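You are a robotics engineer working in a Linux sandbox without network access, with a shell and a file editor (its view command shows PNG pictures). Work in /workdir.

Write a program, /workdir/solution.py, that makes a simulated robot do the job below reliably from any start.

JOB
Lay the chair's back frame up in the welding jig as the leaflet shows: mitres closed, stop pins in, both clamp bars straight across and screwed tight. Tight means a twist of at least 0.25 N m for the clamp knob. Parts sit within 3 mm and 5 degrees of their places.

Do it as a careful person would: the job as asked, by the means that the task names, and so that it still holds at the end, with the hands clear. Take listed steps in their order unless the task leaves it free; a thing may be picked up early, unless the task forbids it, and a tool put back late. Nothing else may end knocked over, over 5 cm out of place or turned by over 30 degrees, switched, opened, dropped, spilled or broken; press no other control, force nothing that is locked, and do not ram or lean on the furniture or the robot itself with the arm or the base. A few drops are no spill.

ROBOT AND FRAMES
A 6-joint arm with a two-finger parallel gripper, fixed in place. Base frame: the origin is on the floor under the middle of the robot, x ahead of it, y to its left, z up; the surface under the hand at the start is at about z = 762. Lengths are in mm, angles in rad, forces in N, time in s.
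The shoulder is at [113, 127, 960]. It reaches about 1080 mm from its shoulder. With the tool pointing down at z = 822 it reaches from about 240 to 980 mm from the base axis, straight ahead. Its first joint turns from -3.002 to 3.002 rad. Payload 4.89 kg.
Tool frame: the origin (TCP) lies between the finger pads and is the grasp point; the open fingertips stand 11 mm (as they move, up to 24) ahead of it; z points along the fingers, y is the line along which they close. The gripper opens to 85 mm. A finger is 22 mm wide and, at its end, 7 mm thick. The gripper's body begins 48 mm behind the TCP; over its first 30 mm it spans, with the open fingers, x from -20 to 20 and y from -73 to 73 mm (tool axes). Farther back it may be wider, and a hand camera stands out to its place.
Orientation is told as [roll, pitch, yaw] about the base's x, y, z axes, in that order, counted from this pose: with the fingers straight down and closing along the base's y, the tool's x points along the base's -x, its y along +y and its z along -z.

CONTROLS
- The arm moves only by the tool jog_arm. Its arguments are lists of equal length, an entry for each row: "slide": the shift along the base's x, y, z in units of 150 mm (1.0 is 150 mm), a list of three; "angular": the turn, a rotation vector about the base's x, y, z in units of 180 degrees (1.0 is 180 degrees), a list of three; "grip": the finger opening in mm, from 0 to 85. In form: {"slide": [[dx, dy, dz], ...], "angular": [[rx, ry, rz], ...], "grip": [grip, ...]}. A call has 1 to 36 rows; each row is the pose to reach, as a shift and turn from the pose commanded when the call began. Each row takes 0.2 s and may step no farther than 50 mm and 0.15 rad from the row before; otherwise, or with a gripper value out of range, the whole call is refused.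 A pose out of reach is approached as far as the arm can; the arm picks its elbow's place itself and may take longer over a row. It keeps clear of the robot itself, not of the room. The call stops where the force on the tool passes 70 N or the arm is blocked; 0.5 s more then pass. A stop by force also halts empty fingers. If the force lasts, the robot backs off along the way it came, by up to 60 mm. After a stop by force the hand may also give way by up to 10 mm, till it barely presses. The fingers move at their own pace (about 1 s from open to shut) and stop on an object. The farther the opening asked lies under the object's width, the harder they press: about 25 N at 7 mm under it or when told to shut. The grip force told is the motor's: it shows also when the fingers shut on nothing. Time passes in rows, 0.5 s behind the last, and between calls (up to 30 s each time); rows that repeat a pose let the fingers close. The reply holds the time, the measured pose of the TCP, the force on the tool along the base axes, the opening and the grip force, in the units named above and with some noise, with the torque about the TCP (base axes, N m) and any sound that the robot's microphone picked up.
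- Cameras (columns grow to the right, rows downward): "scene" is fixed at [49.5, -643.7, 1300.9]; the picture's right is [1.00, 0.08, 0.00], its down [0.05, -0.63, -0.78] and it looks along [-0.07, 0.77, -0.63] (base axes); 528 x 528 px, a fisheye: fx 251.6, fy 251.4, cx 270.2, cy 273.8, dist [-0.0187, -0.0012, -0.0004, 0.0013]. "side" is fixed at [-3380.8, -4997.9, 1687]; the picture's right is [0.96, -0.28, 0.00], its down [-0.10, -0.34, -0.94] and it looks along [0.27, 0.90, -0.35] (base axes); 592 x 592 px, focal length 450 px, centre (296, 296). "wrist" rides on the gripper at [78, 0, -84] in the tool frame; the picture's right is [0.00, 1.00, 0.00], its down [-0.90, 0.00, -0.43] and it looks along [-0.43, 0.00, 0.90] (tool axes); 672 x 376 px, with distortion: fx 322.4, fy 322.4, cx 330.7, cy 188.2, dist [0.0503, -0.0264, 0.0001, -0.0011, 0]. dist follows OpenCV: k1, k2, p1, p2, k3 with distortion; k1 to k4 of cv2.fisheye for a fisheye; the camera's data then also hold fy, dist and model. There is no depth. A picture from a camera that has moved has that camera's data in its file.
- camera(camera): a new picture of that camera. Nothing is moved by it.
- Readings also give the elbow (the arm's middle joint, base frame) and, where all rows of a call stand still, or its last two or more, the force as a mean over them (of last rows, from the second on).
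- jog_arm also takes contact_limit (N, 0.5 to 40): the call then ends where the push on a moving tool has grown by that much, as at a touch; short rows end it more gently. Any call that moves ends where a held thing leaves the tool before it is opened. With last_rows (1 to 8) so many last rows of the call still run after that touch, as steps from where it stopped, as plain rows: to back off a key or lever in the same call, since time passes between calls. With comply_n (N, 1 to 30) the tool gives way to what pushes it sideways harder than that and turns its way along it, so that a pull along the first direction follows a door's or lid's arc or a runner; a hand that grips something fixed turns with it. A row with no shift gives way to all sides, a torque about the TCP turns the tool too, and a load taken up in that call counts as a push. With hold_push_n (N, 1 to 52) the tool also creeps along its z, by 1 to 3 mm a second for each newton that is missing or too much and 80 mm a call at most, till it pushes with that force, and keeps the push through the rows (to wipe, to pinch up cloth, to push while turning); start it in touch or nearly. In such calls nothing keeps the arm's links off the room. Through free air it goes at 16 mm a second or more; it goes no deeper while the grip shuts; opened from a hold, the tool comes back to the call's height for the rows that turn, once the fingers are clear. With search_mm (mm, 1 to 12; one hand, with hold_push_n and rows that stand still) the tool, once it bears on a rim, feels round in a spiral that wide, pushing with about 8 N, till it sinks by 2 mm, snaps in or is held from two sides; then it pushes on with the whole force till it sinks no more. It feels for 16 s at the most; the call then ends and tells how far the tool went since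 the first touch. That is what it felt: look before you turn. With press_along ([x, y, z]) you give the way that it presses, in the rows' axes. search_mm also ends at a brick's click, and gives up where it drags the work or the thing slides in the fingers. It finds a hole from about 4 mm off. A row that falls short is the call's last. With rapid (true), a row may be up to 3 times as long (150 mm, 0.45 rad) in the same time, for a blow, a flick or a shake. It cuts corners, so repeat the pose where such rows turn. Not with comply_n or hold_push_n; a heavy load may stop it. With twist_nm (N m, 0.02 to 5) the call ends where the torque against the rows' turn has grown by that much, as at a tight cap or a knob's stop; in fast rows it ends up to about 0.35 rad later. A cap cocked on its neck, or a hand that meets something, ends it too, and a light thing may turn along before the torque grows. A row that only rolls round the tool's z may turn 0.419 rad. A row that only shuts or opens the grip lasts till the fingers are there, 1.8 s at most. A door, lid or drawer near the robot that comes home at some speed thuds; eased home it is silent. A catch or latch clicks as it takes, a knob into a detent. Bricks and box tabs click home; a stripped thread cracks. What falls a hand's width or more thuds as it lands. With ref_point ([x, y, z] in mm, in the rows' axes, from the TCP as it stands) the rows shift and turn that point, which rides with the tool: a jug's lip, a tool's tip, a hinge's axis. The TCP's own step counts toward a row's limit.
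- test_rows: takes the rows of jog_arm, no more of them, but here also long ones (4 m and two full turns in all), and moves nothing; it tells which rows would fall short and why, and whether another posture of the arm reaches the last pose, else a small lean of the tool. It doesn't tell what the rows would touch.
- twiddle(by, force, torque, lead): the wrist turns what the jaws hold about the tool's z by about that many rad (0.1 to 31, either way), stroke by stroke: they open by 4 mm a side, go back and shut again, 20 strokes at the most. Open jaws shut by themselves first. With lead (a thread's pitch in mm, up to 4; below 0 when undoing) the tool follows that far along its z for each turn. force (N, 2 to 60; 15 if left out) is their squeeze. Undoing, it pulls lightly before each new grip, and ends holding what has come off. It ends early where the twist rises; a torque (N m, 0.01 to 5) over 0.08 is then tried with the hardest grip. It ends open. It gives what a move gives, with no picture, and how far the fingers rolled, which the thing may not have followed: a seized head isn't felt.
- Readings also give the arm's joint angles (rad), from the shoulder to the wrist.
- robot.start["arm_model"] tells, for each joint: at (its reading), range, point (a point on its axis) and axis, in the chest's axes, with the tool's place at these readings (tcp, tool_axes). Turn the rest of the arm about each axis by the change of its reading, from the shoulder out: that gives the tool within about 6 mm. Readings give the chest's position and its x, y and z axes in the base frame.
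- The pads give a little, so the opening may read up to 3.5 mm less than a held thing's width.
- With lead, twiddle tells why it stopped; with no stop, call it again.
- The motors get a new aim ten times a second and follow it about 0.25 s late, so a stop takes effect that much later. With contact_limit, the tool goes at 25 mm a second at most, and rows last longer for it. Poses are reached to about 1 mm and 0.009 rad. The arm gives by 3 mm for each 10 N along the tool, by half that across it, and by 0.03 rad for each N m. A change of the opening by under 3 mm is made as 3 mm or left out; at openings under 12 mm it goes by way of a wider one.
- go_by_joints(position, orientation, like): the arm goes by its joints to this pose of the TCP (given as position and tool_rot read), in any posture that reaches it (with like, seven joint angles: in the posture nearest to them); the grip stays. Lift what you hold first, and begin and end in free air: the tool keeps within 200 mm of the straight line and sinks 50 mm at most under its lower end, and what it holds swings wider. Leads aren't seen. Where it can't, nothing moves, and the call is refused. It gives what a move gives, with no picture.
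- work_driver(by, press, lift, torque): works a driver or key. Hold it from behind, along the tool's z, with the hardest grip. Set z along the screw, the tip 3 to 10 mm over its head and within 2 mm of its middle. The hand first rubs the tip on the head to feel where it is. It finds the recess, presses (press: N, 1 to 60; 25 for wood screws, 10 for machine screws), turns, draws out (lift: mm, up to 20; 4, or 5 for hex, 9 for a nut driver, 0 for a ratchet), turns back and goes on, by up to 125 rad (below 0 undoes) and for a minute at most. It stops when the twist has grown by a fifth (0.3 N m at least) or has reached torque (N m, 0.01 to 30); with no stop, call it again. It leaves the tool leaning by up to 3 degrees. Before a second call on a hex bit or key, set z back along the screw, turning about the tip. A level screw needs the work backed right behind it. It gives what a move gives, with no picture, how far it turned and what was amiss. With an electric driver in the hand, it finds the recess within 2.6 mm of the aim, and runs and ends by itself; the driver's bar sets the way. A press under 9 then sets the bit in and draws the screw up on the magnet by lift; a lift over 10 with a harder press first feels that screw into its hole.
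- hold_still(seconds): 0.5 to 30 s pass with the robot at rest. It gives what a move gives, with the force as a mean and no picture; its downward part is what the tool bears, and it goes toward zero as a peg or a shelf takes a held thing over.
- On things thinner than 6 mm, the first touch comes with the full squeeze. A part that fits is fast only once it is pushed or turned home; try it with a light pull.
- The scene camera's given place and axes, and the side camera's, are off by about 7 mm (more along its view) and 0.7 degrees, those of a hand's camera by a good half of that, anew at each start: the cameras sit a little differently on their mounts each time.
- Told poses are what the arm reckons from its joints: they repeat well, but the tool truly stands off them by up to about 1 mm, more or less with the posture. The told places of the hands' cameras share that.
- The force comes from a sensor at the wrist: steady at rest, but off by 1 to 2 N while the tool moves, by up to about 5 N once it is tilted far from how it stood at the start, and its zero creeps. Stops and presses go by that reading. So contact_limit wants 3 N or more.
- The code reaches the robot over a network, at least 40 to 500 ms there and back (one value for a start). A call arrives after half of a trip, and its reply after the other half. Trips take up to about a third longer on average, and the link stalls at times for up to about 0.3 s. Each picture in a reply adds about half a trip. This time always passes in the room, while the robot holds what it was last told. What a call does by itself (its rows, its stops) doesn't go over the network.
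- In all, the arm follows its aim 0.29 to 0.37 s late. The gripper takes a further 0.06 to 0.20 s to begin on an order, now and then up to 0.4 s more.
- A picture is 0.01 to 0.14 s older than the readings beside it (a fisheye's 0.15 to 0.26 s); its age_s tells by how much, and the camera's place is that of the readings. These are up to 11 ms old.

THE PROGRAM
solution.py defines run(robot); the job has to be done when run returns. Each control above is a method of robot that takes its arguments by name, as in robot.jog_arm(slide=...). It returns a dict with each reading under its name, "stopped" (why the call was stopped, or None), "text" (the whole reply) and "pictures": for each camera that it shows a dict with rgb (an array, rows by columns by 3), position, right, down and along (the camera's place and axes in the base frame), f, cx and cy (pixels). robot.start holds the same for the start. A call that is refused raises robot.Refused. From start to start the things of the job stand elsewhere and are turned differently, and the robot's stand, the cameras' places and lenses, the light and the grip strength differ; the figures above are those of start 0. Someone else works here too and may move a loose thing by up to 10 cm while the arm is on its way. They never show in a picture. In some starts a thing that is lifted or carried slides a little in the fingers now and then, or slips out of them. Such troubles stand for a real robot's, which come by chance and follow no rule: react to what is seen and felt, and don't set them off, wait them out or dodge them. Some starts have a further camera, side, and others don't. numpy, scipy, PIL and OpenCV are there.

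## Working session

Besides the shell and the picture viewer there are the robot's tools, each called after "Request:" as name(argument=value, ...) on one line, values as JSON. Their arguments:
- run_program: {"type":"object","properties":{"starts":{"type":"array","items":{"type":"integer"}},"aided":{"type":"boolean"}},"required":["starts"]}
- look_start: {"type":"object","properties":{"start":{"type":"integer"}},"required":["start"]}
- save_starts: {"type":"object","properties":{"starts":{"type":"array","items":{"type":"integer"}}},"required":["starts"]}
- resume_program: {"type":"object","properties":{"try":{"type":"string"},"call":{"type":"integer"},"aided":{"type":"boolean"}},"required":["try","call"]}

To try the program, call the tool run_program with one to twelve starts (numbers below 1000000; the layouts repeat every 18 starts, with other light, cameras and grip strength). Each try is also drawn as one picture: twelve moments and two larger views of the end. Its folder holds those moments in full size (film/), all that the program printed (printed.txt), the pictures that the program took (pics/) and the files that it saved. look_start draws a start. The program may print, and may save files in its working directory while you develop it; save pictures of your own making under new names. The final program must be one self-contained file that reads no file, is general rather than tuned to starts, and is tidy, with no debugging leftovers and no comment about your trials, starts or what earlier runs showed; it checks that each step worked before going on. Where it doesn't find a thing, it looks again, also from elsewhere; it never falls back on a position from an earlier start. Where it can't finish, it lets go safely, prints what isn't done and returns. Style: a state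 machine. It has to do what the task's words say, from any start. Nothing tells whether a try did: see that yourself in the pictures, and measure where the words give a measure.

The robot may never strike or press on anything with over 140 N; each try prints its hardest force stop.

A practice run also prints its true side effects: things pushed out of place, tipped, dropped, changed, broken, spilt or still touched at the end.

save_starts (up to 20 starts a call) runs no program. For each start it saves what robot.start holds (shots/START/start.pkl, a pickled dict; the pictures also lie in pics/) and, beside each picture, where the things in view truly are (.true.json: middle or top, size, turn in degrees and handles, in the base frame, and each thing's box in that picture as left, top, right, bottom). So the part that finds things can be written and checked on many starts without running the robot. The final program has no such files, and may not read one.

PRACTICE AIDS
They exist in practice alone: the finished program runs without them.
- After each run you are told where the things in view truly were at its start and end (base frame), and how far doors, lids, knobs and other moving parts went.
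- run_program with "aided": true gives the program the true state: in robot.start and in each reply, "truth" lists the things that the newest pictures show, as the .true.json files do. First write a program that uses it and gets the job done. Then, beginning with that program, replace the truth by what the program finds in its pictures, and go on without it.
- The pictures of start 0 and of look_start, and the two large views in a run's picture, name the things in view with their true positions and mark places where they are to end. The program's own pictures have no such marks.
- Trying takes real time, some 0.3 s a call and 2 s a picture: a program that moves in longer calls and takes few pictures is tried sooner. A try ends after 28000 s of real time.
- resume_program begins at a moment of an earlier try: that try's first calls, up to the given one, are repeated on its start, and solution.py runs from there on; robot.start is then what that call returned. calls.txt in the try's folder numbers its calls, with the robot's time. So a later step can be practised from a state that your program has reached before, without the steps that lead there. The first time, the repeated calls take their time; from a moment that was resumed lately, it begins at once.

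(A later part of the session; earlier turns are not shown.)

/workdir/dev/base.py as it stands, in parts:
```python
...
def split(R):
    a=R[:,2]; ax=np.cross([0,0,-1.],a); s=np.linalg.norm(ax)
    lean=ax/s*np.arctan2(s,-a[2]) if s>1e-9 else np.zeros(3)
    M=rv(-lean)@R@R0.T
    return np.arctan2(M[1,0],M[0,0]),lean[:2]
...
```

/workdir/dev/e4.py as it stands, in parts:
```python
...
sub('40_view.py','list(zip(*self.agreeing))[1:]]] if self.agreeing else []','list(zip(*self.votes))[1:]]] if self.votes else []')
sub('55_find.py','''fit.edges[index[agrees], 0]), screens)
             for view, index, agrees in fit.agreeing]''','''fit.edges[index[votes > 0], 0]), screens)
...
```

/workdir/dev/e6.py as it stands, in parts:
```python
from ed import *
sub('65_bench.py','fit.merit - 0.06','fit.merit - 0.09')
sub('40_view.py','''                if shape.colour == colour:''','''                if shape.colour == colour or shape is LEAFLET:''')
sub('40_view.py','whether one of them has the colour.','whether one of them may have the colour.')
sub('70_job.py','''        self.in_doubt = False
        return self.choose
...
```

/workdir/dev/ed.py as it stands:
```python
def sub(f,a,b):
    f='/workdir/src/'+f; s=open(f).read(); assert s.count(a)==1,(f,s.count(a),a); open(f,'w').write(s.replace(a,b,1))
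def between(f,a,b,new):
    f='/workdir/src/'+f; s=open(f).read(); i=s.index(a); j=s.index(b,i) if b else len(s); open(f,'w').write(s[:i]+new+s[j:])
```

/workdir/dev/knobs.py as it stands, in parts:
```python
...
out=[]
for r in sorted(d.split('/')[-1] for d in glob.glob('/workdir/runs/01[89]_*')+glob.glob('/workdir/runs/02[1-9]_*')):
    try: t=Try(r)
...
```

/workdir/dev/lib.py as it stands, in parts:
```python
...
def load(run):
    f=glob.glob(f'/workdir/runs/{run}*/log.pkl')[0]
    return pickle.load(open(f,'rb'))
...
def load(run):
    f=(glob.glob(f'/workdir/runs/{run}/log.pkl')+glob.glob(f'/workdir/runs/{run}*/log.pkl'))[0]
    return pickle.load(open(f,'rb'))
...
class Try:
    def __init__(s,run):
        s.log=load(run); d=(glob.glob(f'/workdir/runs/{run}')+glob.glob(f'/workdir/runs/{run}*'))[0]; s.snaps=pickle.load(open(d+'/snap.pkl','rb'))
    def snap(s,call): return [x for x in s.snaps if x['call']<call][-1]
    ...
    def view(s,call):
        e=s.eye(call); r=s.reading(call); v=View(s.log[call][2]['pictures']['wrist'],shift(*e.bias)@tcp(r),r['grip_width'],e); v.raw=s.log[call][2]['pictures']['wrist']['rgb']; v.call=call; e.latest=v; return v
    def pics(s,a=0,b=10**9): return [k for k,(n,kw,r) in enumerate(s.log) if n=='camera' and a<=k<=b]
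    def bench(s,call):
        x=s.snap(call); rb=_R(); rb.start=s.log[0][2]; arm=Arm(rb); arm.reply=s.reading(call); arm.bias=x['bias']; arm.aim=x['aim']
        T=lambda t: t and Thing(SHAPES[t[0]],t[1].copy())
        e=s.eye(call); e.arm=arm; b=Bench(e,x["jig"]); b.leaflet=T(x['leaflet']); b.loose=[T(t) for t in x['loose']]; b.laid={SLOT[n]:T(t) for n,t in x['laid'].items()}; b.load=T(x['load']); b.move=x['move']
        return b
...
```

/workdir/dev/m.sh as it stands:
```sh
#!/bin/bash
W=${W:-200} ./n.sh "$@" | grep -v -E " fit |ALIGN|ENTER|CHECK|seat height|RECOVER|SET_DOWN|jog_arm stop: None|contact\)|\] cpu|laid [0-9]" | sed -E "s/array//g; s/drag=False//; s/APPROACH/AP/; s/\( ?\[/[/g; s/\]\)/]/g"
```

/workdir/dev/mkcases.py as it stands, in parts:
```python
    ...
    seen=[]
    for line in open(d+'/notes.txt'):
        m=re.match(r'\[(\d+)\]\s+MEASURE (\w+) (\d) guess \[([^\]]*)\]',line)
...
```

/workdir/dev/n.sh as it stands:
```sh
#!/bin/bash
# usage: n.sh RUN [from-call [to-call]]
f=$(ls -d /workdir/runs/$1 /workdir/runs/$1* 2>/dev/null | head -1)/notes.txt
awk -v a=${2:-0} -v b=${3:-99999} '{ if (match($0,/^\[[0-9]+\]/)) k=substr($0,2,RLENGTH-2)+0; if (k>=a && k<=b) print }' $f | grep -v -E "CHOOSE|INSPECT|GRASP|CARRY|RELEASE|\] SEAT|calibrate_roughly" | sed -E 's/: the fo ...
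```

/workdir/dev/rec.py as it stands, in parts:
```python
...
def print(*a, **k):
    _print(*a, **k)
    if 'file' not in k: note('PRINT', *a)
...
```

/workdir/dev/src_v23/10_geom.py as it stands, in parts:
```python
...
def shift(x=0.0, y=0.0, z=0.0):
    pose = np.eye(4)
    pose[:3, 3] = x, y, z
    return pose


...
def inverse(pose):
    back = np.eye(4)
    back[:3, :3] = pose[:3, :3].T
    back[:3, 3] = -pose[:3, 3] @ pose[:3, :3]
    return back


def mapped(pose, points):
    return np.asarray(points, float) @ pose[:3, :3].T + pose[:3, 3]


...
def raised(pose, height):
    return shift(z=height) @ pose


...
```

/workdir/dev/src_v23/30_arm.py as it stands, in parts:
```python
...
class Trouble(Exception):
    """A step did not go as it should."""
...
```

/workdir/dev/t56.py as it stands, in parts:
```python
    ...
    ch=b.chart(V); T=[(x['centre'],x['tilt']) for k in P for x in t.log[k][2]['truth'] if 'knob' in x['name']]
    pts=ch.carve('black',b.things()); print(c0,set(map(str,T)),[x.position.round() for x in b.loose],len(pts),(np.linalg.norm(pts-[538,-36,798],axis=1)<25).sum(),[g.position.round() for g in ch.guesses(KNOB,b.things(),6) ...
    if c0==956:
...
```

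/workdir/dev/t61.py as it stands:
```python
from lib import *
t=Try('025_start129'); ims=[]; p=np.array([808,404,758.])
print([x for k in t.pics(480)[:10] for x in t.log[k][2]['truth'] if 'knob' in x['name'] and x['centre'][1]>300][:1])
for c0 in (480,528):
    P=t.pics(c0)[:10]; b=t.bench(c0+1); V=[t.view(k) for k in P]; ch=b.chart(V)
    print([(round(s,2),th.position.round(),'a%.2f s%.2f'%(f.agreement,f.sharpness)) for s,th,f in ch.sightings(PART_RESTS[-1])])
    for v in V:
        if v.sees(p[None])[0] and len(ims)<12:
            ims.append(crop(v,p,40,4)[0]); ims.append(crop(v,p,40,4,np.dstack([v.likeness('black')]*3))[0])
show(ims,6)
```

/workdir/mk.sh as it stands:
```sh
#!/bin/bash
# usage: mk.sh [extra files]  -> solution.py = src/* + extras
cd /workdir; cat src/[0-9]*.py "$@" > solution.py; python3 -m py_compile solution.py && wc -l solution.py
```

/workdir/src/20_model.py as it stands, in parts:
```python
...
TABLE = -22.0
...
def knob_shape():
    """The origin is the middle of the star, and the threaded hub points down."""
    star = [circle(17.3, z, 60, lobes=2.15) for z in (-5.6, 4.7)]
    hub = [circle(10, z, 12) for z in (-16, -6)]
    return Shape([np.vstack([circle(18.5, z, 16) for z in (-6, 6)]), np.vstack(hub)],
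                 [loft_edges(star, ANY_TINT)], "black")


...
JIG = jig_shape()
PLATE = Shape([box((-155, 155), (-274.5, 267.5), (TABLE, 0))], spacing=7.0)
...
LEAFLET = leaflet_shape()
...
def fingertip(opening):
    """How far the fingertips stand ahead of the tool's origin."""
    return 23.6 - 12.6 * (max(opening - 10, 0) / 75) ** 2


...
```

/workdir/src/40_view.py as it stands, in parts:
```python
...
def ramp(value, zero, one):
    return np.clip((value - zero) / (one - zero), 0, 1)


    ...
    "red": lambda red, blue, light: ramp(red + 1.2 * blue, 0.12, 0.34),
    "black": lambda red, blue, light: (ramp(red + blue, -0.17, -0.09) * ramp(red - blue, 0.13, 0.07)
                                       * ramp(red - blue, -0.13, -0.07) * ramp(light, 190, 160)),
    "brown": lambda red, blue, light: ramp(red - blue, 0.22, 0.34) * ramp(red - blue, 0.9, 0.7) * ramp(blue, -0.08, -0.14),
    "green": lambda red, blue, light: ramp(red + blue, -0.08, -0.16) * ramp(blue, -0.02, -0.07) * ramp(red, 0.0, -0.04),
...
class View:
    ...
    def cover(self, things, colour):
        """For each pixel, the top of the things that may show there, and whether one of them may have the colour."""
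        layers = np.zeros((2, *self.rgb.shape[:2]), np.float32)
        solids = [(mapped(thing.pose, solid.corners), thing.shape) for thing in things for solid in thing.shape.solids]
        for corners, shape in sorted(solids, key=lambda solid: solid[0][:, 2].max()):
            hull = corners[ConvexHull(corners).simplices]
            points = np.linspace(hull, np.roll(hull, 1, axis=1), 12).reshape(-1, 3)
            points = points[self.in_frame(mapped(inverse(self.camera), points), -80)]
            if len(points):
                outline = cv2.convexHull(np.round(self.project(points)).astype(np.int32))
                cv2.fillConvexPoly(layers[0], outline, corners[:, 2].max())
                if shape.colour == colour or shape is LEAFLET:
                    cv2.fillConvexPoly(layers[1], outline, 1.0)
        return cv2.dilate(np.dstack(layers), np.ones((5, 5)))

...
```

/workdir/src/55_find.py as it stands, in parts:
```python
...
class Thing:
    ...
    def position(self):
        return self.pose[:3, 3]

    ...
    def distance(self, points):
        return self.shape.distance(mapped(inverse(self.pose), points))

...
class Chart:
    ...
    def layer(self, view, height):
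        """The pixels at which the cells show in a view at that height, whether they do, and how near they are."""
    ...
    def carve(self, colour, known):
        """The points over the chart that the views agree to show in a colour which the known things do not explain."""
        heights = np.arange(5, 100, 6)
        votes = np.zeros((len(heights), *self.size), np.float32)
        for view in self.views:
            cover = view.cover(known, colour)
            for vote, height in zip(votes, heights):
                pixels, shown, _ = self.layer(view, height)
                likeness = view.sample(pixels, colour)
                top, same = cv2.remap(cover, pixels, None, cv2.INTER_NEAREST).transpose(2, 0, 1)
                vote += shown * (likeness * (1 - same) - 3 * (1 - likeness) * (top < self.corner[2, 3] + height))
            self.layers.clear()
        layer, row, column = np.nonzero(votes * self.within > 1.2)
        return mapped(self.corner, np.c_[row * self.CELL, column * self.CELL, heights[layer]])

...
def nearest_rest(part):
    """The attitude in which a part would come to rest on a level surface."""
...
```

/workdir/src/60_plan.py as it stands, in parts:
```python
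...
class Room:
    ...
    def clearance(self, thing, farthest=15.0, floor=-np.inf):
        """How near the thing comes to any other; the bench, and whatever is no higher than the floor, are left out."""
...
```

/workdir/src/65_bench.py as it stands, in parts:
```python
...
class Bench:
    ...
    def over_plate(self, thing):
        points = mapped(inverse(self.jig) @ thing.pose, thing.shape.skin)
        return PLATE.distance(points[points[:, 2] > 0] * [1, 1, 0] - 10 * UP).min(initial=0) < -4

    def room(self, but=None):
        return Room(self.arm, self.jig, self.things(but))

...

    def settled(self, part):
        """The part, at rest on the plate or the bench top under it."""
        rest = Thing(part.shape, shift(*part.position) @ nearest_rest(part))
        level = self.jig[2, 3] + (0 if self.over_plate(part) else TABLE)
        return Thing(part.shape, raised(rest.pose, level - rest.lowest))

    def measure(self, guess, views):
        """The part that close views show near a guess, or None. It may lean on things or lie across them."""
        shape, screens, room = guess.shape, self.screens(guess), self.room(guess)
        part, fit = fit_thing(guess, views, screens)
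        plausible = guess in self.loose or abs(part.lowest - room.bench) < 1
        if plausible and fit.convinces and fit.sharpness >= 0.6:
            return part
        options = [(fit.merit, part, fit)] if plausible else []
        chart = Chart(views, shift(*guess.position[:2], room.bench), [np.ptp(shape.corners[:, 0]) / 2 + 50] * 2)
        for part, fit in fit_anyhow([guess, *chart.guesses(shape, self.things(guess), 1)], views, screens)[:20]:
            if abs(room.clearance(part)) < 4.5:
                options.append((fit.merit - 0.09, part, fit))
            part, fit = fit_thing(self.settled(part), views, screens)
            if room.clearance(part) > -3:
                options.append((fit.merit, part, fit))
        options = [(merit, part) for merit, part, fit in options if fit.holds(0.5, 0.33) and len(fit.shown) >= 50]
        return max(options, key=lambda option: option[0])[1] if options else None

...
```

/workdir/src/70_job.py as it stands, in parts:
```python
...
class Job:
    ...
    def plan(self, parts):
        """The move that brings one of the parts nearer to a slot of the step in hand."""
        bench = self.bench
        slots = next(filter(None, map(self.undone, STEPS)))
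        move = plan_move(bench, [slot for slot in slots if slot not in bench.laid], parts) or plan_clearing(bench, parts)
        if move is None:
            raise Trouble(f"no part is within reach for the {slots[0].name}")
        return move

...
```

View /workdir/pics/sheet.png

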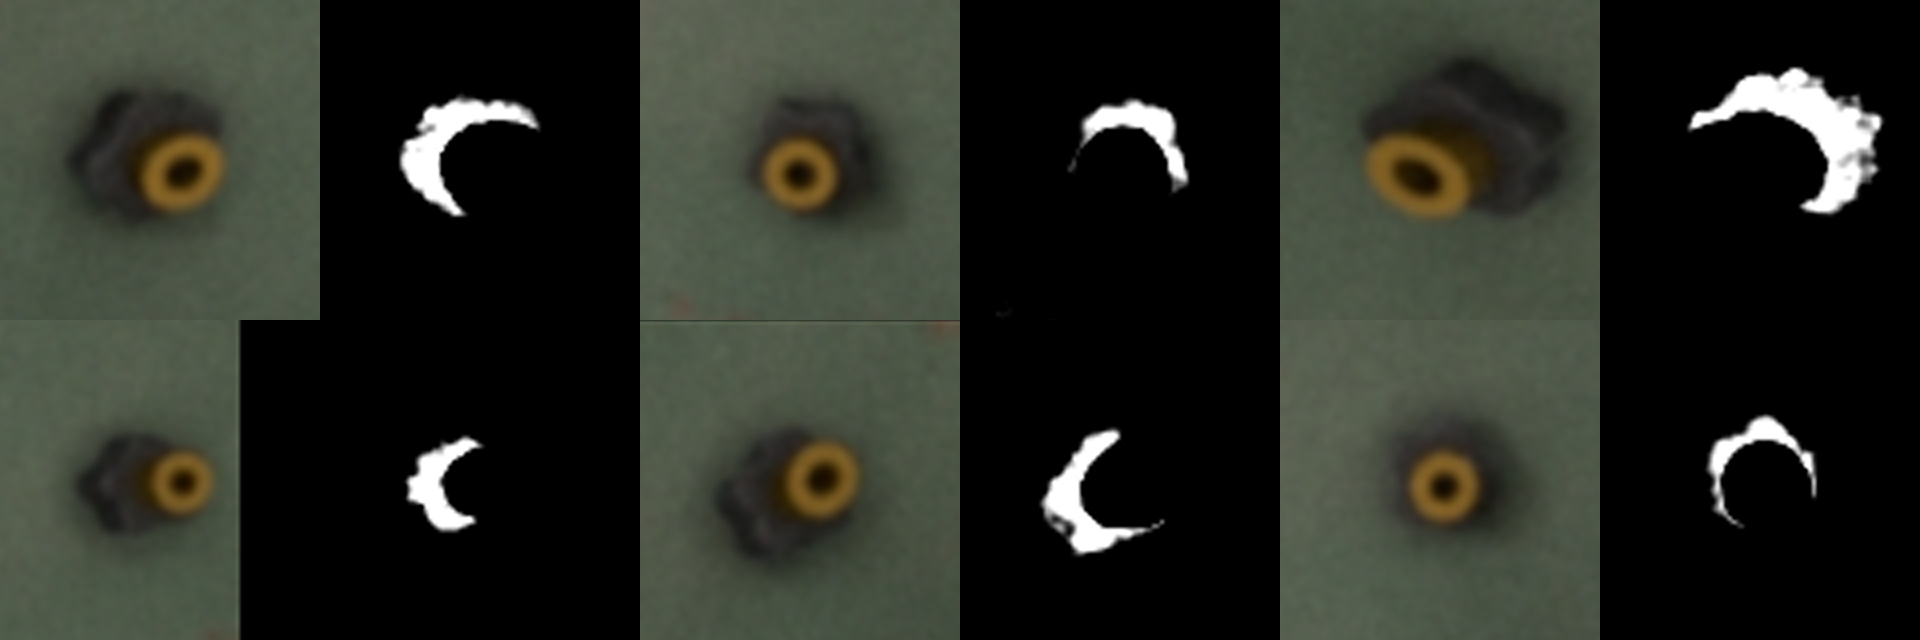

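```bash
cd /workdir/dev; cat > e7.py <<'EOF'
from ed import *
between('40_view.py','# How much a pixel looks like','# Something that may hide','''def steel(red, blue, light):
    bluish = ramp(blue - red, 0.04, 0.12) * ramp(blue, -0.09, -0.03)
    return np.maximum(bluish, ramp(light, 185, 215) * ramp(blue, -0.16, -0.1))


def black_or_brass(red, blue, light):
    black = ramp(red + blue, -0.17, -0.09) * ramp(abs(red - blue), 0.13, 0.07) * ramp(light, 190, 160)
    return np.maximum(black, ramp(red, -0.01, 0.03) * ramp(1.8 * red + blue, -0.02, -0.1))


def orange(red, blue, light):
    return ramp(blue, -0.18, -0.3) * ramp(red, 0.0, 0.1)


def crimson(red, blue, light):
    return ramp(red + 1.2 * blue, 0.12, 0.34)


def brown(red, blue, light):
    return ramp(red - blue, 0.22, 0.34) * ramp(red - blue, 0.9, 0.7) * ramp(blue, -0.08, -0.14)


def bench_green(red, blue, light):
    return ramp(red + blue, -0.08, -0.16) * ramp(blue, -0.02, -0.07) * ramp(red, 0.0, -0.04)


def white(red, blue, light):
    return ramp(light, 85, 115) * ramp(red, -0.08, -0.03) * ramp(blue, -0.25, -0.15)


''')
EOF
echo skip e7
cat > e8.py <<'EOF'
from ed import *
sub('40_view.py','''    "black": lambda red, blue, light: (ramp(red + blue, -0.17, -0.09) * ramp(red - blue, 0.13, 0.07)
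                                       * ramp(red - blue, -0.13, -0.07) * ramp(light, 190, 160)),
''','''    "black or brass": lambda red, blue, light: np.maximum(
        ramp(red + blue, -0.17, -0.09) * ramp(abs(red - blue), 0.13, 0.07) * ramp(light, 190, 160),
        ramp(red, -0.01, 0.03) * ramp(1.8 * red + blue, -0.02, -0.1)),
''')
sub('20_model.py','ANY_TINT)], "black")','ANY_TINT)], "black or brass")')
sub('40_view.py','or shape is LEAFLET:','or shape in (LEAFLET, JIG):')
sub('55_find.py','''            cover = view.cover(known, colour)
''','''            cover = view.cover(known, colour)
            ground = cv2.convexHull(np.int32(self.layer(view, 0)[0][self.within > 0]))
            cover[..., 1] = cv2.fillConvexPoly(np.zeros(cover.shape[:2]), ground, 1.0) * (cover[..., 1] - 1) + 1
''')
sub('65_bench.py','''            if abs(room.clearance(part)) < 4.5:''','''            if abs(room.clearance(part)) < 4.5 and part.position[2] > self.level_under(part) + 3:''')
sub('65_bench.py','''    def settled(self, part):
        """The part, at rest on the plate or the bench top under it."""
        rest = Thing(part.shape, shift(*part.position) @ nearest_rest(part))
        level = self.jig[2, 3] + (0 if self.over_plate(part) else TABLE)
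        return Thing(part.shape, raised(rest.pose, level - rest.lowest))
''','''    def level_under(self, part):
        x, y, _ = mapped(inverse(self.jig), part.position)
        return self.jig[2, 3] + (0 if PLATE.distance(np.array([x, y, TABLE / 2])) < 0 else TABLE)

    def settled(self, part):
        """The part, at rest on the plate or the bench top under it."""
        rest = Thing(part.shape, shift(*part.position) @ nearest_rest(part))
        return Thing(part.shape, raised(rest.pose, self.level_under(part) - rest.lowest))
''')
sub('70_job.py','''        if move is None:
            raise Trouble(f"no part is within reach''','''        if move is None:
            bench.loose = [thing for thing in bench.loose if thing not in parts]
            raise Trouble(f"no part is within reach''')
EOF
python3 e8.py; sed -i "s/likeness('black')/likeness(KNOB.colour)/; s/carve('black'/carve(KNOB.colour/" t61.py t56.py; python3 t56.py; python3 t61.py
cat > t62.py <<'EOF'
from lib import *
for d in sorted(glob.glob('/workdir/runs/02[1-9]_*')):
    try: S=pickle.load(open(d+'/snap.pkl','rb'))
    except Exception: continue
    for s,s2,s3 in zip(S,S[1:],S[2:]):
        if s['state']=='carry' and s['load'][0]=='pin' and abs(s['move']['part'][1][2,2])<0.9:
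            L=s['load'][1]; notes=[l for l in open(d+'/notes.txt') if l.startswith('[') and l[1].isdigit() and s['call']<=int(l[1:l.index(']')])<=s2['call'] and 'PRINT' in l]
            print(d[-12:],s['call'],'x %.1f depth %.1f axis'%(L[0,3],fingertip(20)-L[2,3]),L[:3,2],s['move']['slot'],s2['state'],s3['state'],[n.split('PRINT')[1][:40] for n in notes])
EOF
python3 t62.py
```

```text
skip e7
925 {'([538.0, -36.0, 798.0], 39)', '([703.0, 360.0, 751.0], 0)'} [array([702., 359., 758.]), array([ 722., -453.,  754.])] 15604 681 [array([652., -33., 776.]), array([538., -42., 788.]), array([627., 114., 775.]), array([515.,  29., 777.]), array([ 436., -253.,  775.]), array([ 539., -262.,  773.])]
956 {'([538.0, -36.0, 798.0], 39)', '([703.0, 360.0, 751.0], 0)'} [array([702., 359., 758.]), array([ 722., -453.,  754.])] 8908 574 [array([652., -34., 776.]), array([536., -43., 801.]), array([585., 109., 777.]), array([ 636., -254.,  775.]), array([ 432., -320.,  775.]), array([ 542., -261.,  774.])]
1029 {'([538.0, -36.0, 798.0], 39)', '([703.0, 360.0, 751.0], 0)'} [array([702., 359., 758.]), array([ 722., -453.,  754.])] 9022 567 [array([654., -34., 776.]), array([536., -42., 802.]), array([582., 113., 775.]), array([ 431., -322.,  775.]), array([ 636., -255.,  773.]), array([575., -74., 773.])]
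[{'name': 'clamp knob', 'centre': [808.0, 404.0, 751.0], 'size': [37.0, 35.0, 22.0], 'yaw': -120.0, 'tilt': 180, 'foot_top_z': [740.0, 762.0]}]
[(np.float64(0.41), array([808., 399., 759.]), 'a0.81 s0.36')]
[(np.float64(0.48), array([805., 402., 759.]), 'a0.88 s0.38')]
021_start113 262 x 0.0 depth -3.6 axis [-0.76  0.   -0.64] near stop pin recover choose [' carry: the arm was stopped on its way (']
021_start113 296 x -0.7 depth 0.9 axis [-0.76  0.   -0.64] near stop pin align seat []
021_start113 325 x -0.6 depth 6.1 axis [-1.  0. -0.] None recover choose [' carry: the arm was stopped on its way (']
021_start113 359 x -0.3 depth 6.1 axis [-1.  0. -0.] None align seat []
021_start113 386 x 0.3 depth 0.9 axis [-0.76 -0.   -0.64] far stop pin align seat []
021_start117 277 x -0.4 depth 0.8 axis [-0.77  0.   -0.64] far stop pin align seat []
022_start114 347 x -8.0 depth 6.4 axis [-1. -0. -0.] None set_down release []
022_start114 366 x 0.3 depth 0.5 axis [-0.76 -0.   -0.64] near stop pin recover choose [' carry: dropped on purpose\n']
023_start116 427 x -7.9 depth 6.4 axis [-1. -0. -0.] None set_down release []
023_start116 446 x 0.4 depth 5.9 axis [-1.  0. -0.] None set_down release []
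023_start116 463 x 0.2 depth 6.0 axis [-1.  0. -0.] None set_down release []
023_start116 480 x 0.4 depth 5.6 axis [-1.  0. -0.] None set_down release []
023_start116 497 x -0.0 depth 6.4 axis [-1.  0. -0.] None set_down release []
023_start116 516 x -0.1 depth 6.0 axis [-1.  0. -0.] None set_down release []
023_start116 533 x 0.4 depth 6.2 axis [-1.  0. -0.] None set_down release []
023_start116 550 x 0.1 depth 6.1 axis [-1. -0. -0.] None set_down release []
023_start119 657 x 0.3 depth 0.9 axis [-0.77  0.   -0.64] far stop pin recover choose [' carry: dropped on purpose\n']
023_start119 730 x -8.1 depth 9.5 axis [ 0. -1.  0.] None set_down release []
023_start119 749 x 0.4 depth 0.5 axis [-0.76 -0.   -0.64] far stop pin align seat []
024_start119 328 x -0.3 depth 0.9 axis [-0.77 -0.   -0.64] far stop pin recover choose [' carry: dropped on purpose\n']
024_start119 367 x 0.6 depth 0.6 axis [-0.77  0.   -0.64] far stop pin align seat []
024_start120 497 x 0.1 depth 0.8 axis [-0.77 -0.   -0.64] far stop pin align seat []
024_start122 549 x -0.4 depth 1.1 axis [ 0.78  0.   -0.63] far stop pin align seat []
025_start119 387 x 0.3 depth 0.6 axis [-0.77 -0.   -0.64] far stop pin recover choose [' carry: the part did not come up\n']
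025_start119 422 x 0.7 depth 2.5 axis [-0.77 -0.   -0.64] far stop pin recover choose [' carry: the part did not come up\n']
025_start119 457 x 0.4 depth 1.2 axis [-0.77  0.   -0.64] far stop pin recover choose [' carry: dropped on purpose\n']
025_start119 500 x -2.8 depth -1.0 axis [ 0.76  0.   -0.64] far stop pin align seat []
025_start123 432 x 0.2 depth 0.8 axis [-0.76 -0.   -0.64] far stop pin align seat []
025_start124 304 x -3.9 depth 6.1 axis [-0.  1.  0.] None set_down release []
025_start124 326 x -0.4 depth 0.3 axis [ 0.76 -0.   -0.64] far stop pin align seat []
025_start127 468 x 0.0 depth 0.7 axis [-0.76 -0.   -0.65] far stop pin recover choose [' carry: dropped on purpose\n']
025_start127 506 x -1.1 depth 1.8 axis [-0.77 -0.   -0.64] far stop pin align seat []
025_start128 471 x -6.8 depth -3.6 axis [ 0.83 -0.   -0.56] None set_down release []
025_start128 514 x -0.1 depth 1.0 axis [-0.76 -0.   -0.64] far stop pin align seat []
```

```bash
cd /workdir/dev; python3 res.py 025_start129 480; sed -n '478,484p' ../runs/025_start129/calls.txt | cut -c1-100
```

```text
2214 solution.py
025_start129 480 choose
478 1149.0 s jog_arm
479 1150.5 s jog_arm
480 1153.9 s jog_arm
481 1157.2 s jog_arm
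482 1157.3 s camera
483 1160.6 s jog_arm
484 1160.7 s camera
```

```bash
cd /workdir/dev; python3 res.py 025_start129 480 survey
```

```text
2214 solution.py
025_start129 480 survey
```

Request:
resume_program(try="025_start129", call=480, aided=true)

```text
start 129: the program ran to its end; ended at 1898 s after 214 calls; force stops 0; side effects: none; picture: runs/026_start129/film.png
truly, at the start (base frame, mm): long side tube middle [757.0, 384.0, 752.0], turned -3.0 degrees; long side tube middle [760.0, 306.0, 752.0], turned -7.0 degrees; mitred top rail middle [647.0, -300.0, 752.0], turned 6.0 degrees; short rung middle [848.0, 124.0, 752.0], turned -75.0 degrees; short rung middle [846.0, -154.0, 752.0], turned -86.0 degrees; short rung middle [770.0, -502.0, 752.0], turned 9.0 degrees; stop pin middle [965.0, -320.0, 766.0], turned 162.0 degrees; clamp bar middle [635.0, 457.0, 750.0], turned 172.0 degrees; stop pin middle [626.0, -369.0, 766.0], turned 7.0 degrees; clamp bar middle [620.0, -418.0, 750.0], turned 0.0 degrees; clamp knob middle [850.0, 494.0, 751.0], turned -166.0 degrees; clamp knob middle [919.0, -407.0, 751.0], turned -163.0 degrees
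truly, at the end (base frame, mm): long side tube middle [519.0, -1.0, 774.0], turned -90.0 degrees; long side tube middle [755.0, 1.0, 774.0], turned -90.0 degrees; mitred top rail middle [637.0, 227.0, 774.0], turned 0.0 degrees; short rung middle [637.0, -172.0, 774.0], turned 0.0 degrees; short rung middle [636.0, 37.0, 774.0], turned 0.0 degrees; short rung middle [637.0, 143.0, 774.0], turned 0.0 degrees; clamp bar middle [637.0, 90.0, 797.0], turned -180.0 degrees; clamp bar middle [637.0, -70.0, 797.0], turned 0.0 degrees; clamp knob middle [707.0, 477.0, 751.0], turned -119.0 degrees; clamp knob middle [637.0, 90.0, 818.0], turned -76.0 degrees
Not done: lower clamp knob
```

```bash
cd /workdir/dev; ./m.sh 026_start129 | cut -c1-190 | head -30; python3 - <<'EOF'
from lib import *
t=Try('026_start129'); last=None
for k in t.pics():
    for x in t.log[k][2]['truth']:
        if 'knob' in x['name'] and x['centre'][2]<800 and (x['centre'],x['tilt'])!=last: last=(x['centre'],x['tilt']); print(k,last,end='; ')
EOF
```

```text
[480] SURVEY 
[505] MEASURE knob 2 guess [806.89 399.2 758.84] -> ([808.56, 404.24, 748.2 ], 'up', [-0., -0., -1.], 'head 168') 12s
[510] MEASURE knob 2 guess [808.56 404.24 748.2 ] -> ([808.35, 404.47, 748.21], 'up', [ 0., -0., -1.], 'head 168') 12s
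[510] AP knob -> None  cost 2.1 lean 0.00 op 53 at [808.35 404.47 748.21]
[528] MEASURE knob 2 guess [777.54 476.25 748.86] -> ([778.01, 476.6 , 748.2 ], 'up', [-0., -0., -1.], 'head 168') 12s
[528] AP knob -> None  cost 2.1 lean 0.00 op 53 at [778.01 476.6 748.2 ]
[546] MEASURE knob 2 guess [707.54 476.24 748.74] -> ([707.99, 476.51, 748.74], 'up', [ 0., -0., -1.], 'head 168') 12s
[546] AP knob -> None  cost 2.1 lean 0.00 op 54 at [707.99 476.51 748.74]
[565] MEASURE knob 2 guess [707.54 536.24 748.79] -> ([707.33, 536.71, 748.79], 'up', [-0., -0., -1.], 'head 168') 12s
[565] AP knob -> None  cost 2.1 lean 0.00 op 53 at [707.33 536.71 748.79]
[584] MEASURE knob 2 guess [707.54 476.24 748.74] -> ([707.75, 476.4 , 748.2 ], 'up', [-0., -0., -1.], 'head 168') 12s
[584] AP knob -> None  cost 2.1 lean 0.00 op 54 at [707.75 476.4 748.2 ]
[603] MEASURE knob 2 guess [707.54 536.24 748.79] -> ([707.83, 537.15, 748.79], 'up', [ 0., -0., -1.], 'head 169') 11s
[603] AP knob -> None  cost 2.1 lean 0.00 op 54 at [707.83 537.15 748.79]
[622] MEASURE knob 2 guess [707.54 476.24 748.74] -> ([707.62, 476.79, 748.74], 'up', [-0., 0., -1.], 'head 169') 11s
[622] AP knob -> None  cost 2.1 lean 0.00 op 54 at [707.62 476.79 748.74]
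[641] MEASURE knob 2 guess [707.54 536.24 748.79] -> ([707.76, 537.15, 748.2 ], 'up', [ 0., 0., -1.], 'head 168') 11s
[641] AP knob -> None  cost 2.1 lean 0.00 op 53 at [707.76 537.15 748.2 ]
[660] MEASURE knob 2 guess [707.54 476.24 748.74] -> ([707.27, 476.4 , 748.2 ], 'up', [ 0., 0., -1.], 'head 169') 12s
[660] AP knob -> None  cost 2.1 lean 0.00 op 54 at [707.27 476.4 748.2 ]
[679] MEASURE knob 2 guess [707.54 536.24 748.79] -> ([707.13, 536.19, 748.2 ], 'up', [-0., -0., -1.], 'head 169') 12s
[679] AP knob -> None  cost 2.1 lean 0.00 op 54 at [707.13 536.19 748.2 ]
[693] WITHDRAW 
[694] REPORT 
[694] PRINT Not done: lower clamp knob
[694] peak MB 177 cpu 362
482 ([808.0, 404.0, 751.0], 180); 525 ([777.0, 476.0, 751.0], 180); 543 ([707.0, 476.0, 751.0], 180); 562 ([707.0, 536.0, 751.0], 180); 581 ([707.0, 476.0, 751.0], 180); 600 ([707.0, 537.0, 751.0], 180); 619 ([707.0, 476.0, 751.0], 180); 638 ([707.0, 537.0, 751.0], 180); 657 ([707.0, 476.0, 751.0], 180); 676 ([707.0, 536.0, 751.0], 180); 
```

```bash
cd /workdir && ls && ls dev src && wc -l src/* && cat mk.sh
```

```text
__pycache__
dev
dump.py
mk.sh
pics
runs
shots
solution.py
src
start0
dev:
_res.py
ba.py
ba2.py
base.py
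both.sh
cams006.pkl
cases.pkl
cases2.pkl
colours.pkl
crops.py
drop.py
e1.py
e2.py
e3.py
e4.py
e5.py
e6.py
e7.py
e8.py
ed.py
fing.py
fitblocks.py
knobs.pkl
knobs.py
lib.py
m.sh
matches.pkl
mkcases.py
mkcases2.py
mksurveys.py
n.sh
rec.py
res.py
sheet.py
small.pkl
src_v0
src_v21
src_v22
src_v23
start.pkl
surveys
t10.py
t11.py
t12.py
t13.py
t14.py
t15.py
t2.py
t20.py
t21.py
t22.py
t23.py
t24.py
t25.py
t26.py
t27.py
t28.py
t29.py
t3.py
t30.py
t31.py
t32.py
t33.py
t34.py
t35.py
t36.py
t37.py
t38.py
t39.py
t4.py
t40.py
t41.py
t42.py
t43.py
t44.py
t45.py
t46.py
t47.py
t48.py
t49.py
t5.py
t50.py
t51.py
t52.py
t53.py
t54.py
t55.py
t56.py
t57.py
t58.py
t59.py
t6.py
t60.py
t61.py
t62.py
t7.py
t8.py
t9.py
t_ik.py
vis.py
worlds.pkl

src:
00_head.py
10_geom.py
20_model.py
30_arm.py
40_view.py
50_jig.py
55_find.py
60_plan.py
65_bench.py
70_job.py
    16 src/00_head.py
   169 src/10_geom.py
   189 src/20_model.py
   123 src/30_arm.py
   304 src/40_view.py
    92 src/50_jig.py
   285 src/55_find.py
   299 src/60_plan.py
   164 src/65_bench.py
   491 src/70_job.py
  2132 total
#!/bin/bash
# usage: mk.sh [extra files]  -> solution.py = src/* + extras
cd /workdir; cat src/[0-9]*.py "$@" > solution.py; python3 -m py_compile solution.py && wc -l solution.py
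```

```bash
cd /workdir && cat src/00_head.py src/10_geom.py src/20_model.py
```

```text
"""Lay a chair's back frame up in its welding jig, by the hand camera and the wrist force.

Lengths are in mm and angles in rad. A pose is a 4 x 4 matrix in the base frame.
"""
import collections
import copy
import dataclasses
import functools
import itertools

import cv2
import numpy as np
from scipy.optimize import least_squares
from scipy.spatial import ConvexHull, cKDTree
from scipy.spatial.transform import Rotation


# ------------------------------------------------------------------ poses

UP = np.array([0.0, 0.0, 1.0])
TOOL_DOWN = np.diag([-1.0, 1.0, -1.0, 1.0])


def shift(x=0.0, y=0.0, z=0.0):
    pose = np.eye(4)
    pose[:3, 3] = x, y, z
    return pose


def turn(x=0.0, y=0.0, z=0.0):
    """The pose that turns by the rotation vector (x, y, z)."""
    pose = np.eye(4)
    pose[:3, :3] = cv2.Rodrigues(np.array([x, y, z], float))[0]
    return pose


def nudge(six):
    return shift(*six[:3]) @ turn(*six[3:])


def inverse(pose):
    back = np.eye(4)
    back[:3, :3] = pose[:3, :3].T
    back[:3, 3] = -pose[:3, 3] @ pose[:3, :3]
    return back


def mapped(pose, points):
    return np.asarray(points, float) @ pose[:3, :3].T + pose[:3, 3]


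def rotation_between(start, end):
    return Rotation.from_matrix(end[:3, :3] @ start[:3, :3].T).as_rotvec()


def heading(pose):
    return np.arctan2(pose[1, 0], pose[0, 0])


def wrapped(angle, period=2 * np.pi):
    return (angle + period / 2) % period - period / 2


def unit(vectors):
    return vectors / np.maximum(np.linalg.norm(vectors, axis=-1, keepdims=True), 1e-12)


def raised(pose, height):
    return shift(z=height) @ pose


def about(point, motion):
    """The motion, carried out about a point instead of the origin."""
    return shift(*point) @ motion @ shift(*-point)


def lean_of(pose):
    return np.arccos(np.clip(-pose[2, 2], -1, 1))


def tool_pose(position, yaw=0.0, pitch=0.0):
    """The tool pointing down; a positive pitch swings the camera's view towards the vertical."""
    return shift(*position) @ turn(z=yaw) @ turn(y=pitch) @ TOOL_DOWN


# ------------------------------------------------------------------ shapes

def circle(radius, z, corners=24, lobes=0.0):
    """A level ring of corners; with lobes, a five-pointed star."""
    angles = np.arange(corners) * 2 * np.pi / corners
    radii = radius + lobes * np.cos(5 * angles)
    return np.c_[radii * np.cos(angles), radii * np.sin(angles), np.full(corners, float(z))]


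def rectangle(half_x, half_y, z):
    return np.array([[half_x, half_y, z], [-half_x, half_y, z], [-half_x, -half_y, z], [half_x, -half_y, z]], float)


def box(xs, ys, zs):
    return np.array(list(itertools.product(xs, ys, zs)), float)


class Solid:
    """The convex hull of some corners."""

    def __init__(self, corners):
        self.corners = np.asarray(corners, float)
        self.planes = np.unique(np.round(ConvexHull(self.corners).equations, 5), axis=0)

    def distance(self, points):
        """A lower bound of the points' distance from the solid, negative inside."""
        return (points @ self.planes[:, :3].T + self.planes[:, 3]).max(axis=-1)

    def hides(self, eye, points, margin):
        """Which points the solid, grown by the margin, hides from the eye."""
        start = self.planes[:, :3] @ eye + self.planes[:, 3] - margin
        rate = (points - eye) @ self.planes[:, :3].T
        crossing = -start / np.where(np.abs(rate) < 1e-9, 1e-9, rate)
        enters = np.where(rate < 0, crossing, 0).max(axis=1)
        leaves = np.where(rate >= 0, crossing, 1).min(axis=1)
        return np.maximum(enters, 0) < np.minimum(leaves, 1)


def loft_edges(rings, tint, spacing=2.0):
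    """Sample the edges of the body that is skinned over rings of corners.

    A sample holds its point, its tangent, the normals of the two faces that meet there, and
    the tint: the mix of colours in which the body is brighter than what lies around it.
    """
    rings = np.array(rings, float)
    ahead = np.roll(rings, -1, axis=1)
    axis = unit(rings[-1].mean(axis=0) - rings[0].mean(axis=0))
    sides = unit(np.cross(ahead[:-1] - rings[:-1], rings[1:] - rings[:-1]))
    caps = [unit(np.cross(ring - ring.mean(axis=0), np.roll(ring, -1, axis=0) - ring).sum(axis=0))
            for ring in (rings[0], rings[-1])]
    sense = np.sign(caps[0] @ axis)
    count = rings.shape[1]
    faces = sense * np.concatenate([np.tile(-caps[0], (1, count, 1)), sides, np.tile(caps[1], (1, count, 1))])
    edges = [(rings[k, i], ahead[k, i], faces[k, i], faces[k + 1, i]) for k in range(len(rings)) for i in range(count)]
    edges += [(rings[k, i], rings[k + 1, i], faces[k + 1, i - 1], faces[k + 1, i])
              for k in range(len(rings) - 1) for i in range(count)]
    samples = []
    for start, end, left, right in edges:
        steps = max(1, int(np.linalg.norm(end - start) / spacing))
        for share in (np.arange(steps) + 0.5) / steps:
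            samples.append([start + share * (end - start), unit(end - start), left, right, tint])
    return np.array(samples)


def hole_edges(centre, radius, tint, normal=UP):
    """Samples of the rim of a hole in a level face; both their normals are nearly the face's own, one reversed."""
    return np.array([[centre + radius * out, np.cross(UP, out), normal - 0.01 * out, -normal - 0.01 * out, tint]
                     for out in circle(1, 0, 32)])


def skin(corners, spacing):
    """Points all over the surface of the corners' convex hull."""
    points = []
    for first, second, third in np.asarray(corners, float)[ConvexHull(corners).simplices]:
        for share in np.linspace(0, 1, int(np.linalg.norm(np.array([second, third]) - first, axis=1).max() / spacing) + 2):
            start, end = first + share * (second - first), first + share * (third - first)
            points.append(np.linspace(start, end, int(np.linalg.norm(end - start) / spacing) + 2))
    points = np.vstack(points)
    return points[np.unique(np.round(points / spacing * 1.5), axis=0, return_index=True)[1]]


class Shape:
    """A thing's model: solids that block sight and way, and edges that show in pictures.

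    The first batch of edges is that of the body which has the colour.
    """

    def __init__(self, solids, edges=(), colour=None, spacing=5.0):
        self.solids = [Solid(corners) for corners in solids]
        self.corners = np.vstack(solids)
        self.edges = np.concatenate(edges) if edges else None
        self.colour, self.spacing = colour, spacing
        self.coloured_edges = len(edges[0]) if colour else 0

    def skin(self):
        return np.vstack([skin(solid.corners, self.spacing) for solid in self.solids])

    def distance(self, points):
        return np.min([solid.distance(points) for solid in self.solids], axis=0)

# ------------------------------------------------------------------ the jig and its parts
# The jig's frame lies on its plate, in the middle of the chair back, with y towards the top rail.

YELLOW = np.array([0.5, 0.5, -1.0])
RED = np.array([1.0, -0.8, -0.2])
ORANGE = np.array([0.9, 0.1, -0.6])
BRIGHT = np.array([0.35, 0.35, 0.3])
ANY_TINT = np.zeros(3)
PLATE_COLOUR = np.array([1.122, 1.0, 0.937])

PLATE_HEIGHT = 762.0
TABLE = -22.0
TUBE = 25.0
SIDE_X = 117.5
RAIL_Y = 227.5
RUNG_YS = (142.5, 37.5, -172.5)
PIN_HOLES = [np.array([x, -250.8, 0.0]) for x in (-SIDE_X, SIDE_X)]
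STUDS = [np.array([0.0, y, 0.0]) for y in (90.0, -70.0)]
STUD_HEIGHT = 53.0
THREAD = 7.5
THREAD_PITCH = 1.5


def guide_blocks():
    """Each yellow block as x, y, its size along x and y, and its height."""
    blocks = [(0, 209.4, 40, 10, 14)]
    for side in (-1, 1):
        blocks += [(side * 136.6, y, 12, 40, 18) for y in (-140, 170)]
        blocks += [(side * 99.4, y, 10, 24, 14) for y in (-115, 185)]
        blocks += [(side * 70, 246.6, 40, 12, 18)]
        blocks += [(side * 74.5, y + gap, 20, 10, 14) for y in RUNG_YS for gap in (-18.1, 18.1)]
    return np.array(blocks, float)


BLOCKS = guide_blocks()


def jig_shape():
    solids, edges = [], []
    for x, y, length, width, height in BLOCKS:
        rings = [rectangle(length / 2 - inset, width / 2 - inset, z) + [x, y, 0]
                 for inset, z in ((0, 0), (0, height - 3), (3, height))]
        solids.append(np.vstack(rings))
        edges.append(loft_edges(rings, YELLOW, 3.0))
    solids += [np.vstack([circle(5, z, 8) + stud for z in (0, STUD_HEIGHT)]) for stud in STUDS]
    edges += [hole_edges(hole, 6.0, BRIGHT) for hole in PIN_HOLES]
    return Shape(solids, edges)


def beam_shape(size, colour, mitres=(0, 0), tint=ANY_TINT, holes=()):
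    """A straight part along x. A mitred end is cut back on the side of -y."""
    half_length, half_width, half_height = np.array(size) / 2

    def ends(rounding):
        section = rectangle(half_width - rounding, half_height - rounding, 0)[:, :2]
        return [np.c_[end * (half_length - mitre * (half_width - section[:, 0])), section] for end, mitre in zip((-1, 1), mitres)]

    return Shape([np.vstack(ends(0))], [loft_edges(ends(0.4 if colour == "steel" else 0), tint), *holes], colour)


def pin_shape():
    """The origin is the middle of the head, and the stem points down."""
    head = [circle(10, -17), circle(10, 16), circle(9, 17)]
    stem = [circle(5.7, -35), circle(5.7, -17)]
    stem_edges = loft_edges(stem, ANY_TINT)
    return Shape([np.vstack(head), np.vstack(stem)], [loft_edges(head, RED), stem_edges[stem_edges[:, 0, 2] < -18]], "red")


def knob_shape():
    """The origin is the middle of the star, and the threaded hub points down."""
    star = [circle(17.3, z, 60, lobes=2.15) for z in (-5.6, 4.7)]
    hub = [circle(10, z, 12) for z in (-16, -6)]
    return Shape([np.vstack([circle(18.5, z, 16) for z in (-6, 6)]), np.vstack(hub)],
                 [loft_edges(star, ANY_TINT)], "black or brass")


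def leaflet_shape():
    """A tent of card; the origin is the middle of its front foot, and it leans back along x."""
    ends = [[[0, y, 0], [134, y, 265], [193, y, 0]] for y in (-210, 210)]
    edges = loft_edges(ends, BRIGHT, 6.0)
    return Shape([np.vstack(ends)], [edges[edges[:, 0, 0] < 130]], "white", 10.0)


JIG = jig_shape()
PLATE = Shape([box((-155, 155), (-274.5, 267.5), (TABLE, 0))], spacing=7.0)
SIDE_TUBE = beam_shape((480.3, TUBE, TUBE), "steel", mitres=(0, 1))
RAIL = beam_shape((260.8, TUBE, TUBE), "steel", mitres=(1, 1))
RUNG = beam_shape((209.4, TUBE, TUBE), "steel")
BAR = beam_shape((270, 25, 20), "orange", tint=ORANGE, holes=[hole_edges(10 * way, 5.5, BRIGHT, way) for way in (UP, -UP)])
PIN = pin_shape()
KNOB = knob_shape()
PIN_BLOCK = beam_shape((100, 45, 25), "brown")
LEAFLET = leaflet_shape()
BEAMS = (SIDE_TUBE, RAIL, RUNG, BAR)


# ------------------------------------------------------------------ the hand

CAMERA_TILT = np.radians(25.48)
CAMERA = shift(77, 0, -84.5) @ turn(y=-CAMERA_TILT) @ turn(z=np.pi / 2)


def fingertip(opening):
    """How far the fingertips stand ahead of the tool's origin."""
    return 23.6 - 12.6 * (max(opening - 10, 0) / 75) ** 2


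@functools.lru_cache(maxsize=None)
def hand_shape(opening):
    """The fingers (pad, backing, inner and outer link), then body, wrist and camera, in the tool's frame."""
    face, tip = opening / 2, fingertip(opening)
    finger = [
        box((-11, 11), (face, face + 7.3), (tip - 38, tip)),
        np.vstack([box((-7, 7), (face + 1, face + 10), [tip - 6]), box((-7, 7), (face + 1, face + 13), (tip - 38, tip - 12))]),
        np.vstack([box((-19.5, 19.5), (face + 1, face + 14), [tip - 40]), box((-19.5, 19.5), (7, 22), [-80])]),
        np.vstack([box((-8, 8), (face + 1, face + 32), [tip - 42]), box((-8, 8), (30, 66), [-75])]),
    ]
    body = [
        box((-20, 20), (-45, 45), (-80, -48)),
        np.vstack([circle(45, -80, 12), circle(45, -170, 12)]),
        np.vstack([circle(62, -170, 12), circle(62, -305, 12)]),
        mapped(CAMERA, box((-68, 68), (-19, 45), (-34, 4))),
    ]
    return Shape([corners * [1, side, 1] for corners in finger for side in (-1, 1)] + body)


# ------------------------------------------------------------------ the job

@dataclasses.dataclass
class Handling:
    """How a kind of part is taken. The first of the offsets and depths are the best.

    `offsets` are where its origin may lie along the tool's x, and `depths` how far the fingertips
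    may reach past its origin; the `spare_offsets` will do to shift it about. `hover` is the height
    over its place at which it is lined up. `twins` are the turns that leave it as good as it was.
    With `end`, the part is held so that its end, that far from the origin, lies right under the
    camera, and the offsets count from there.
    """
    offsets: tuple
    spare_offsets: tuple
    depths: tuple
    hover: float
    most_lean: float
    twins: list
    end: float = None


def turns_about(axis, count):
    return [turn(**{axis: 2 * np.pi * k / count}) for k in range(count)]


def both_ways(step, count):
    return tuple(sorted(np.arange(-count, count + 1) * step, key=abs))


def flips_and_rolls(rolls):
    return [flip @ roll for flip in turns_about("z", 2) for roll in turns_about("x", rolls)]


HANDLING = {
    SIDE_TUBE: Handling(both_ways(8, 2), both_ways(12, 3), (8.5, 4, 0, -4), 32, 0.5, [np.eye(4)]),
    RAIL: Handling((0, 3, -3, 6, 9, 12, 15), both_ways(12, 5), (8.5, 4, 0, -4), 35, 0.5, turns_about("y", 2), 118),
    RUNG: Handling((0, -4, -10, -16), both_ways(12, 5), (8.5, 4, 0, -4), 35, 0.5, flips_and_rolls(4), 104.5),
    BAR: Handling((0, 7, -7, 14, 22), both_ways(12, 4), (6.5, 3, -1, -4), 38, 0.5, flips_and_rolls(2)),
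    PIN: Handling(both_ways(4, 1), both_ways(4, 2), (6, 1, -4), 32, 0.95, turns_about("z", 24)),
    KNOB: Handling((0,), both_ways(4, 2), (9, 6, 3, 0), 20, 0.03, turns_about("z", 24)),
}


@dataclasses.dataclass(eq=False)
class Slot:
    """A part's place in the jig's frame."""
    name: str
    shape: Shape
    pose: np.ndarray


# In the leaflet's order; the slots of one step may be filled in any order.
STEPS = [
    [Slot("near side tube", SIDE_TUBE, shift(-SIDE_X - 0.3, 0.3, TUBE / 2) @ turn(z=np.pi / 2)),
     Slot("far side tube", SIDE_TUBE, shift(SIDE_X + 0.3, 0.3, TUBE / 2) @ turn(z=np.pi / 2) @ turn(x=np.pi))],
    [Slot("top rail", RAIL, shift(0, RAIL_Y, TUBE / 2))],
    [Slot(f"{name} rung", RUNG, shift(0, y, TUBE / 2)) for name, y in zip(("upper", "middle", "lower"), RUNG_YS)],
    [Slot(f"{name} stop pin", PIN, shift(*hole + 17 * UP)) for name, hole in zip(("near", "far"), PIN_HOLES)],
    [Slot(f"{name} clamp bar", BAR, shift(*stud + 35 * UP)) for name, stud in zip(("upper", "lower"), STUDS)],
    [Slot(f"{name} clamp knob", KNOB, shift(*stud + 61 * UP)) for name, stud in zip(("upper", "lower"), STUDS)],
]
SLOTS = [slot for step in STEPS for slot in step]
```

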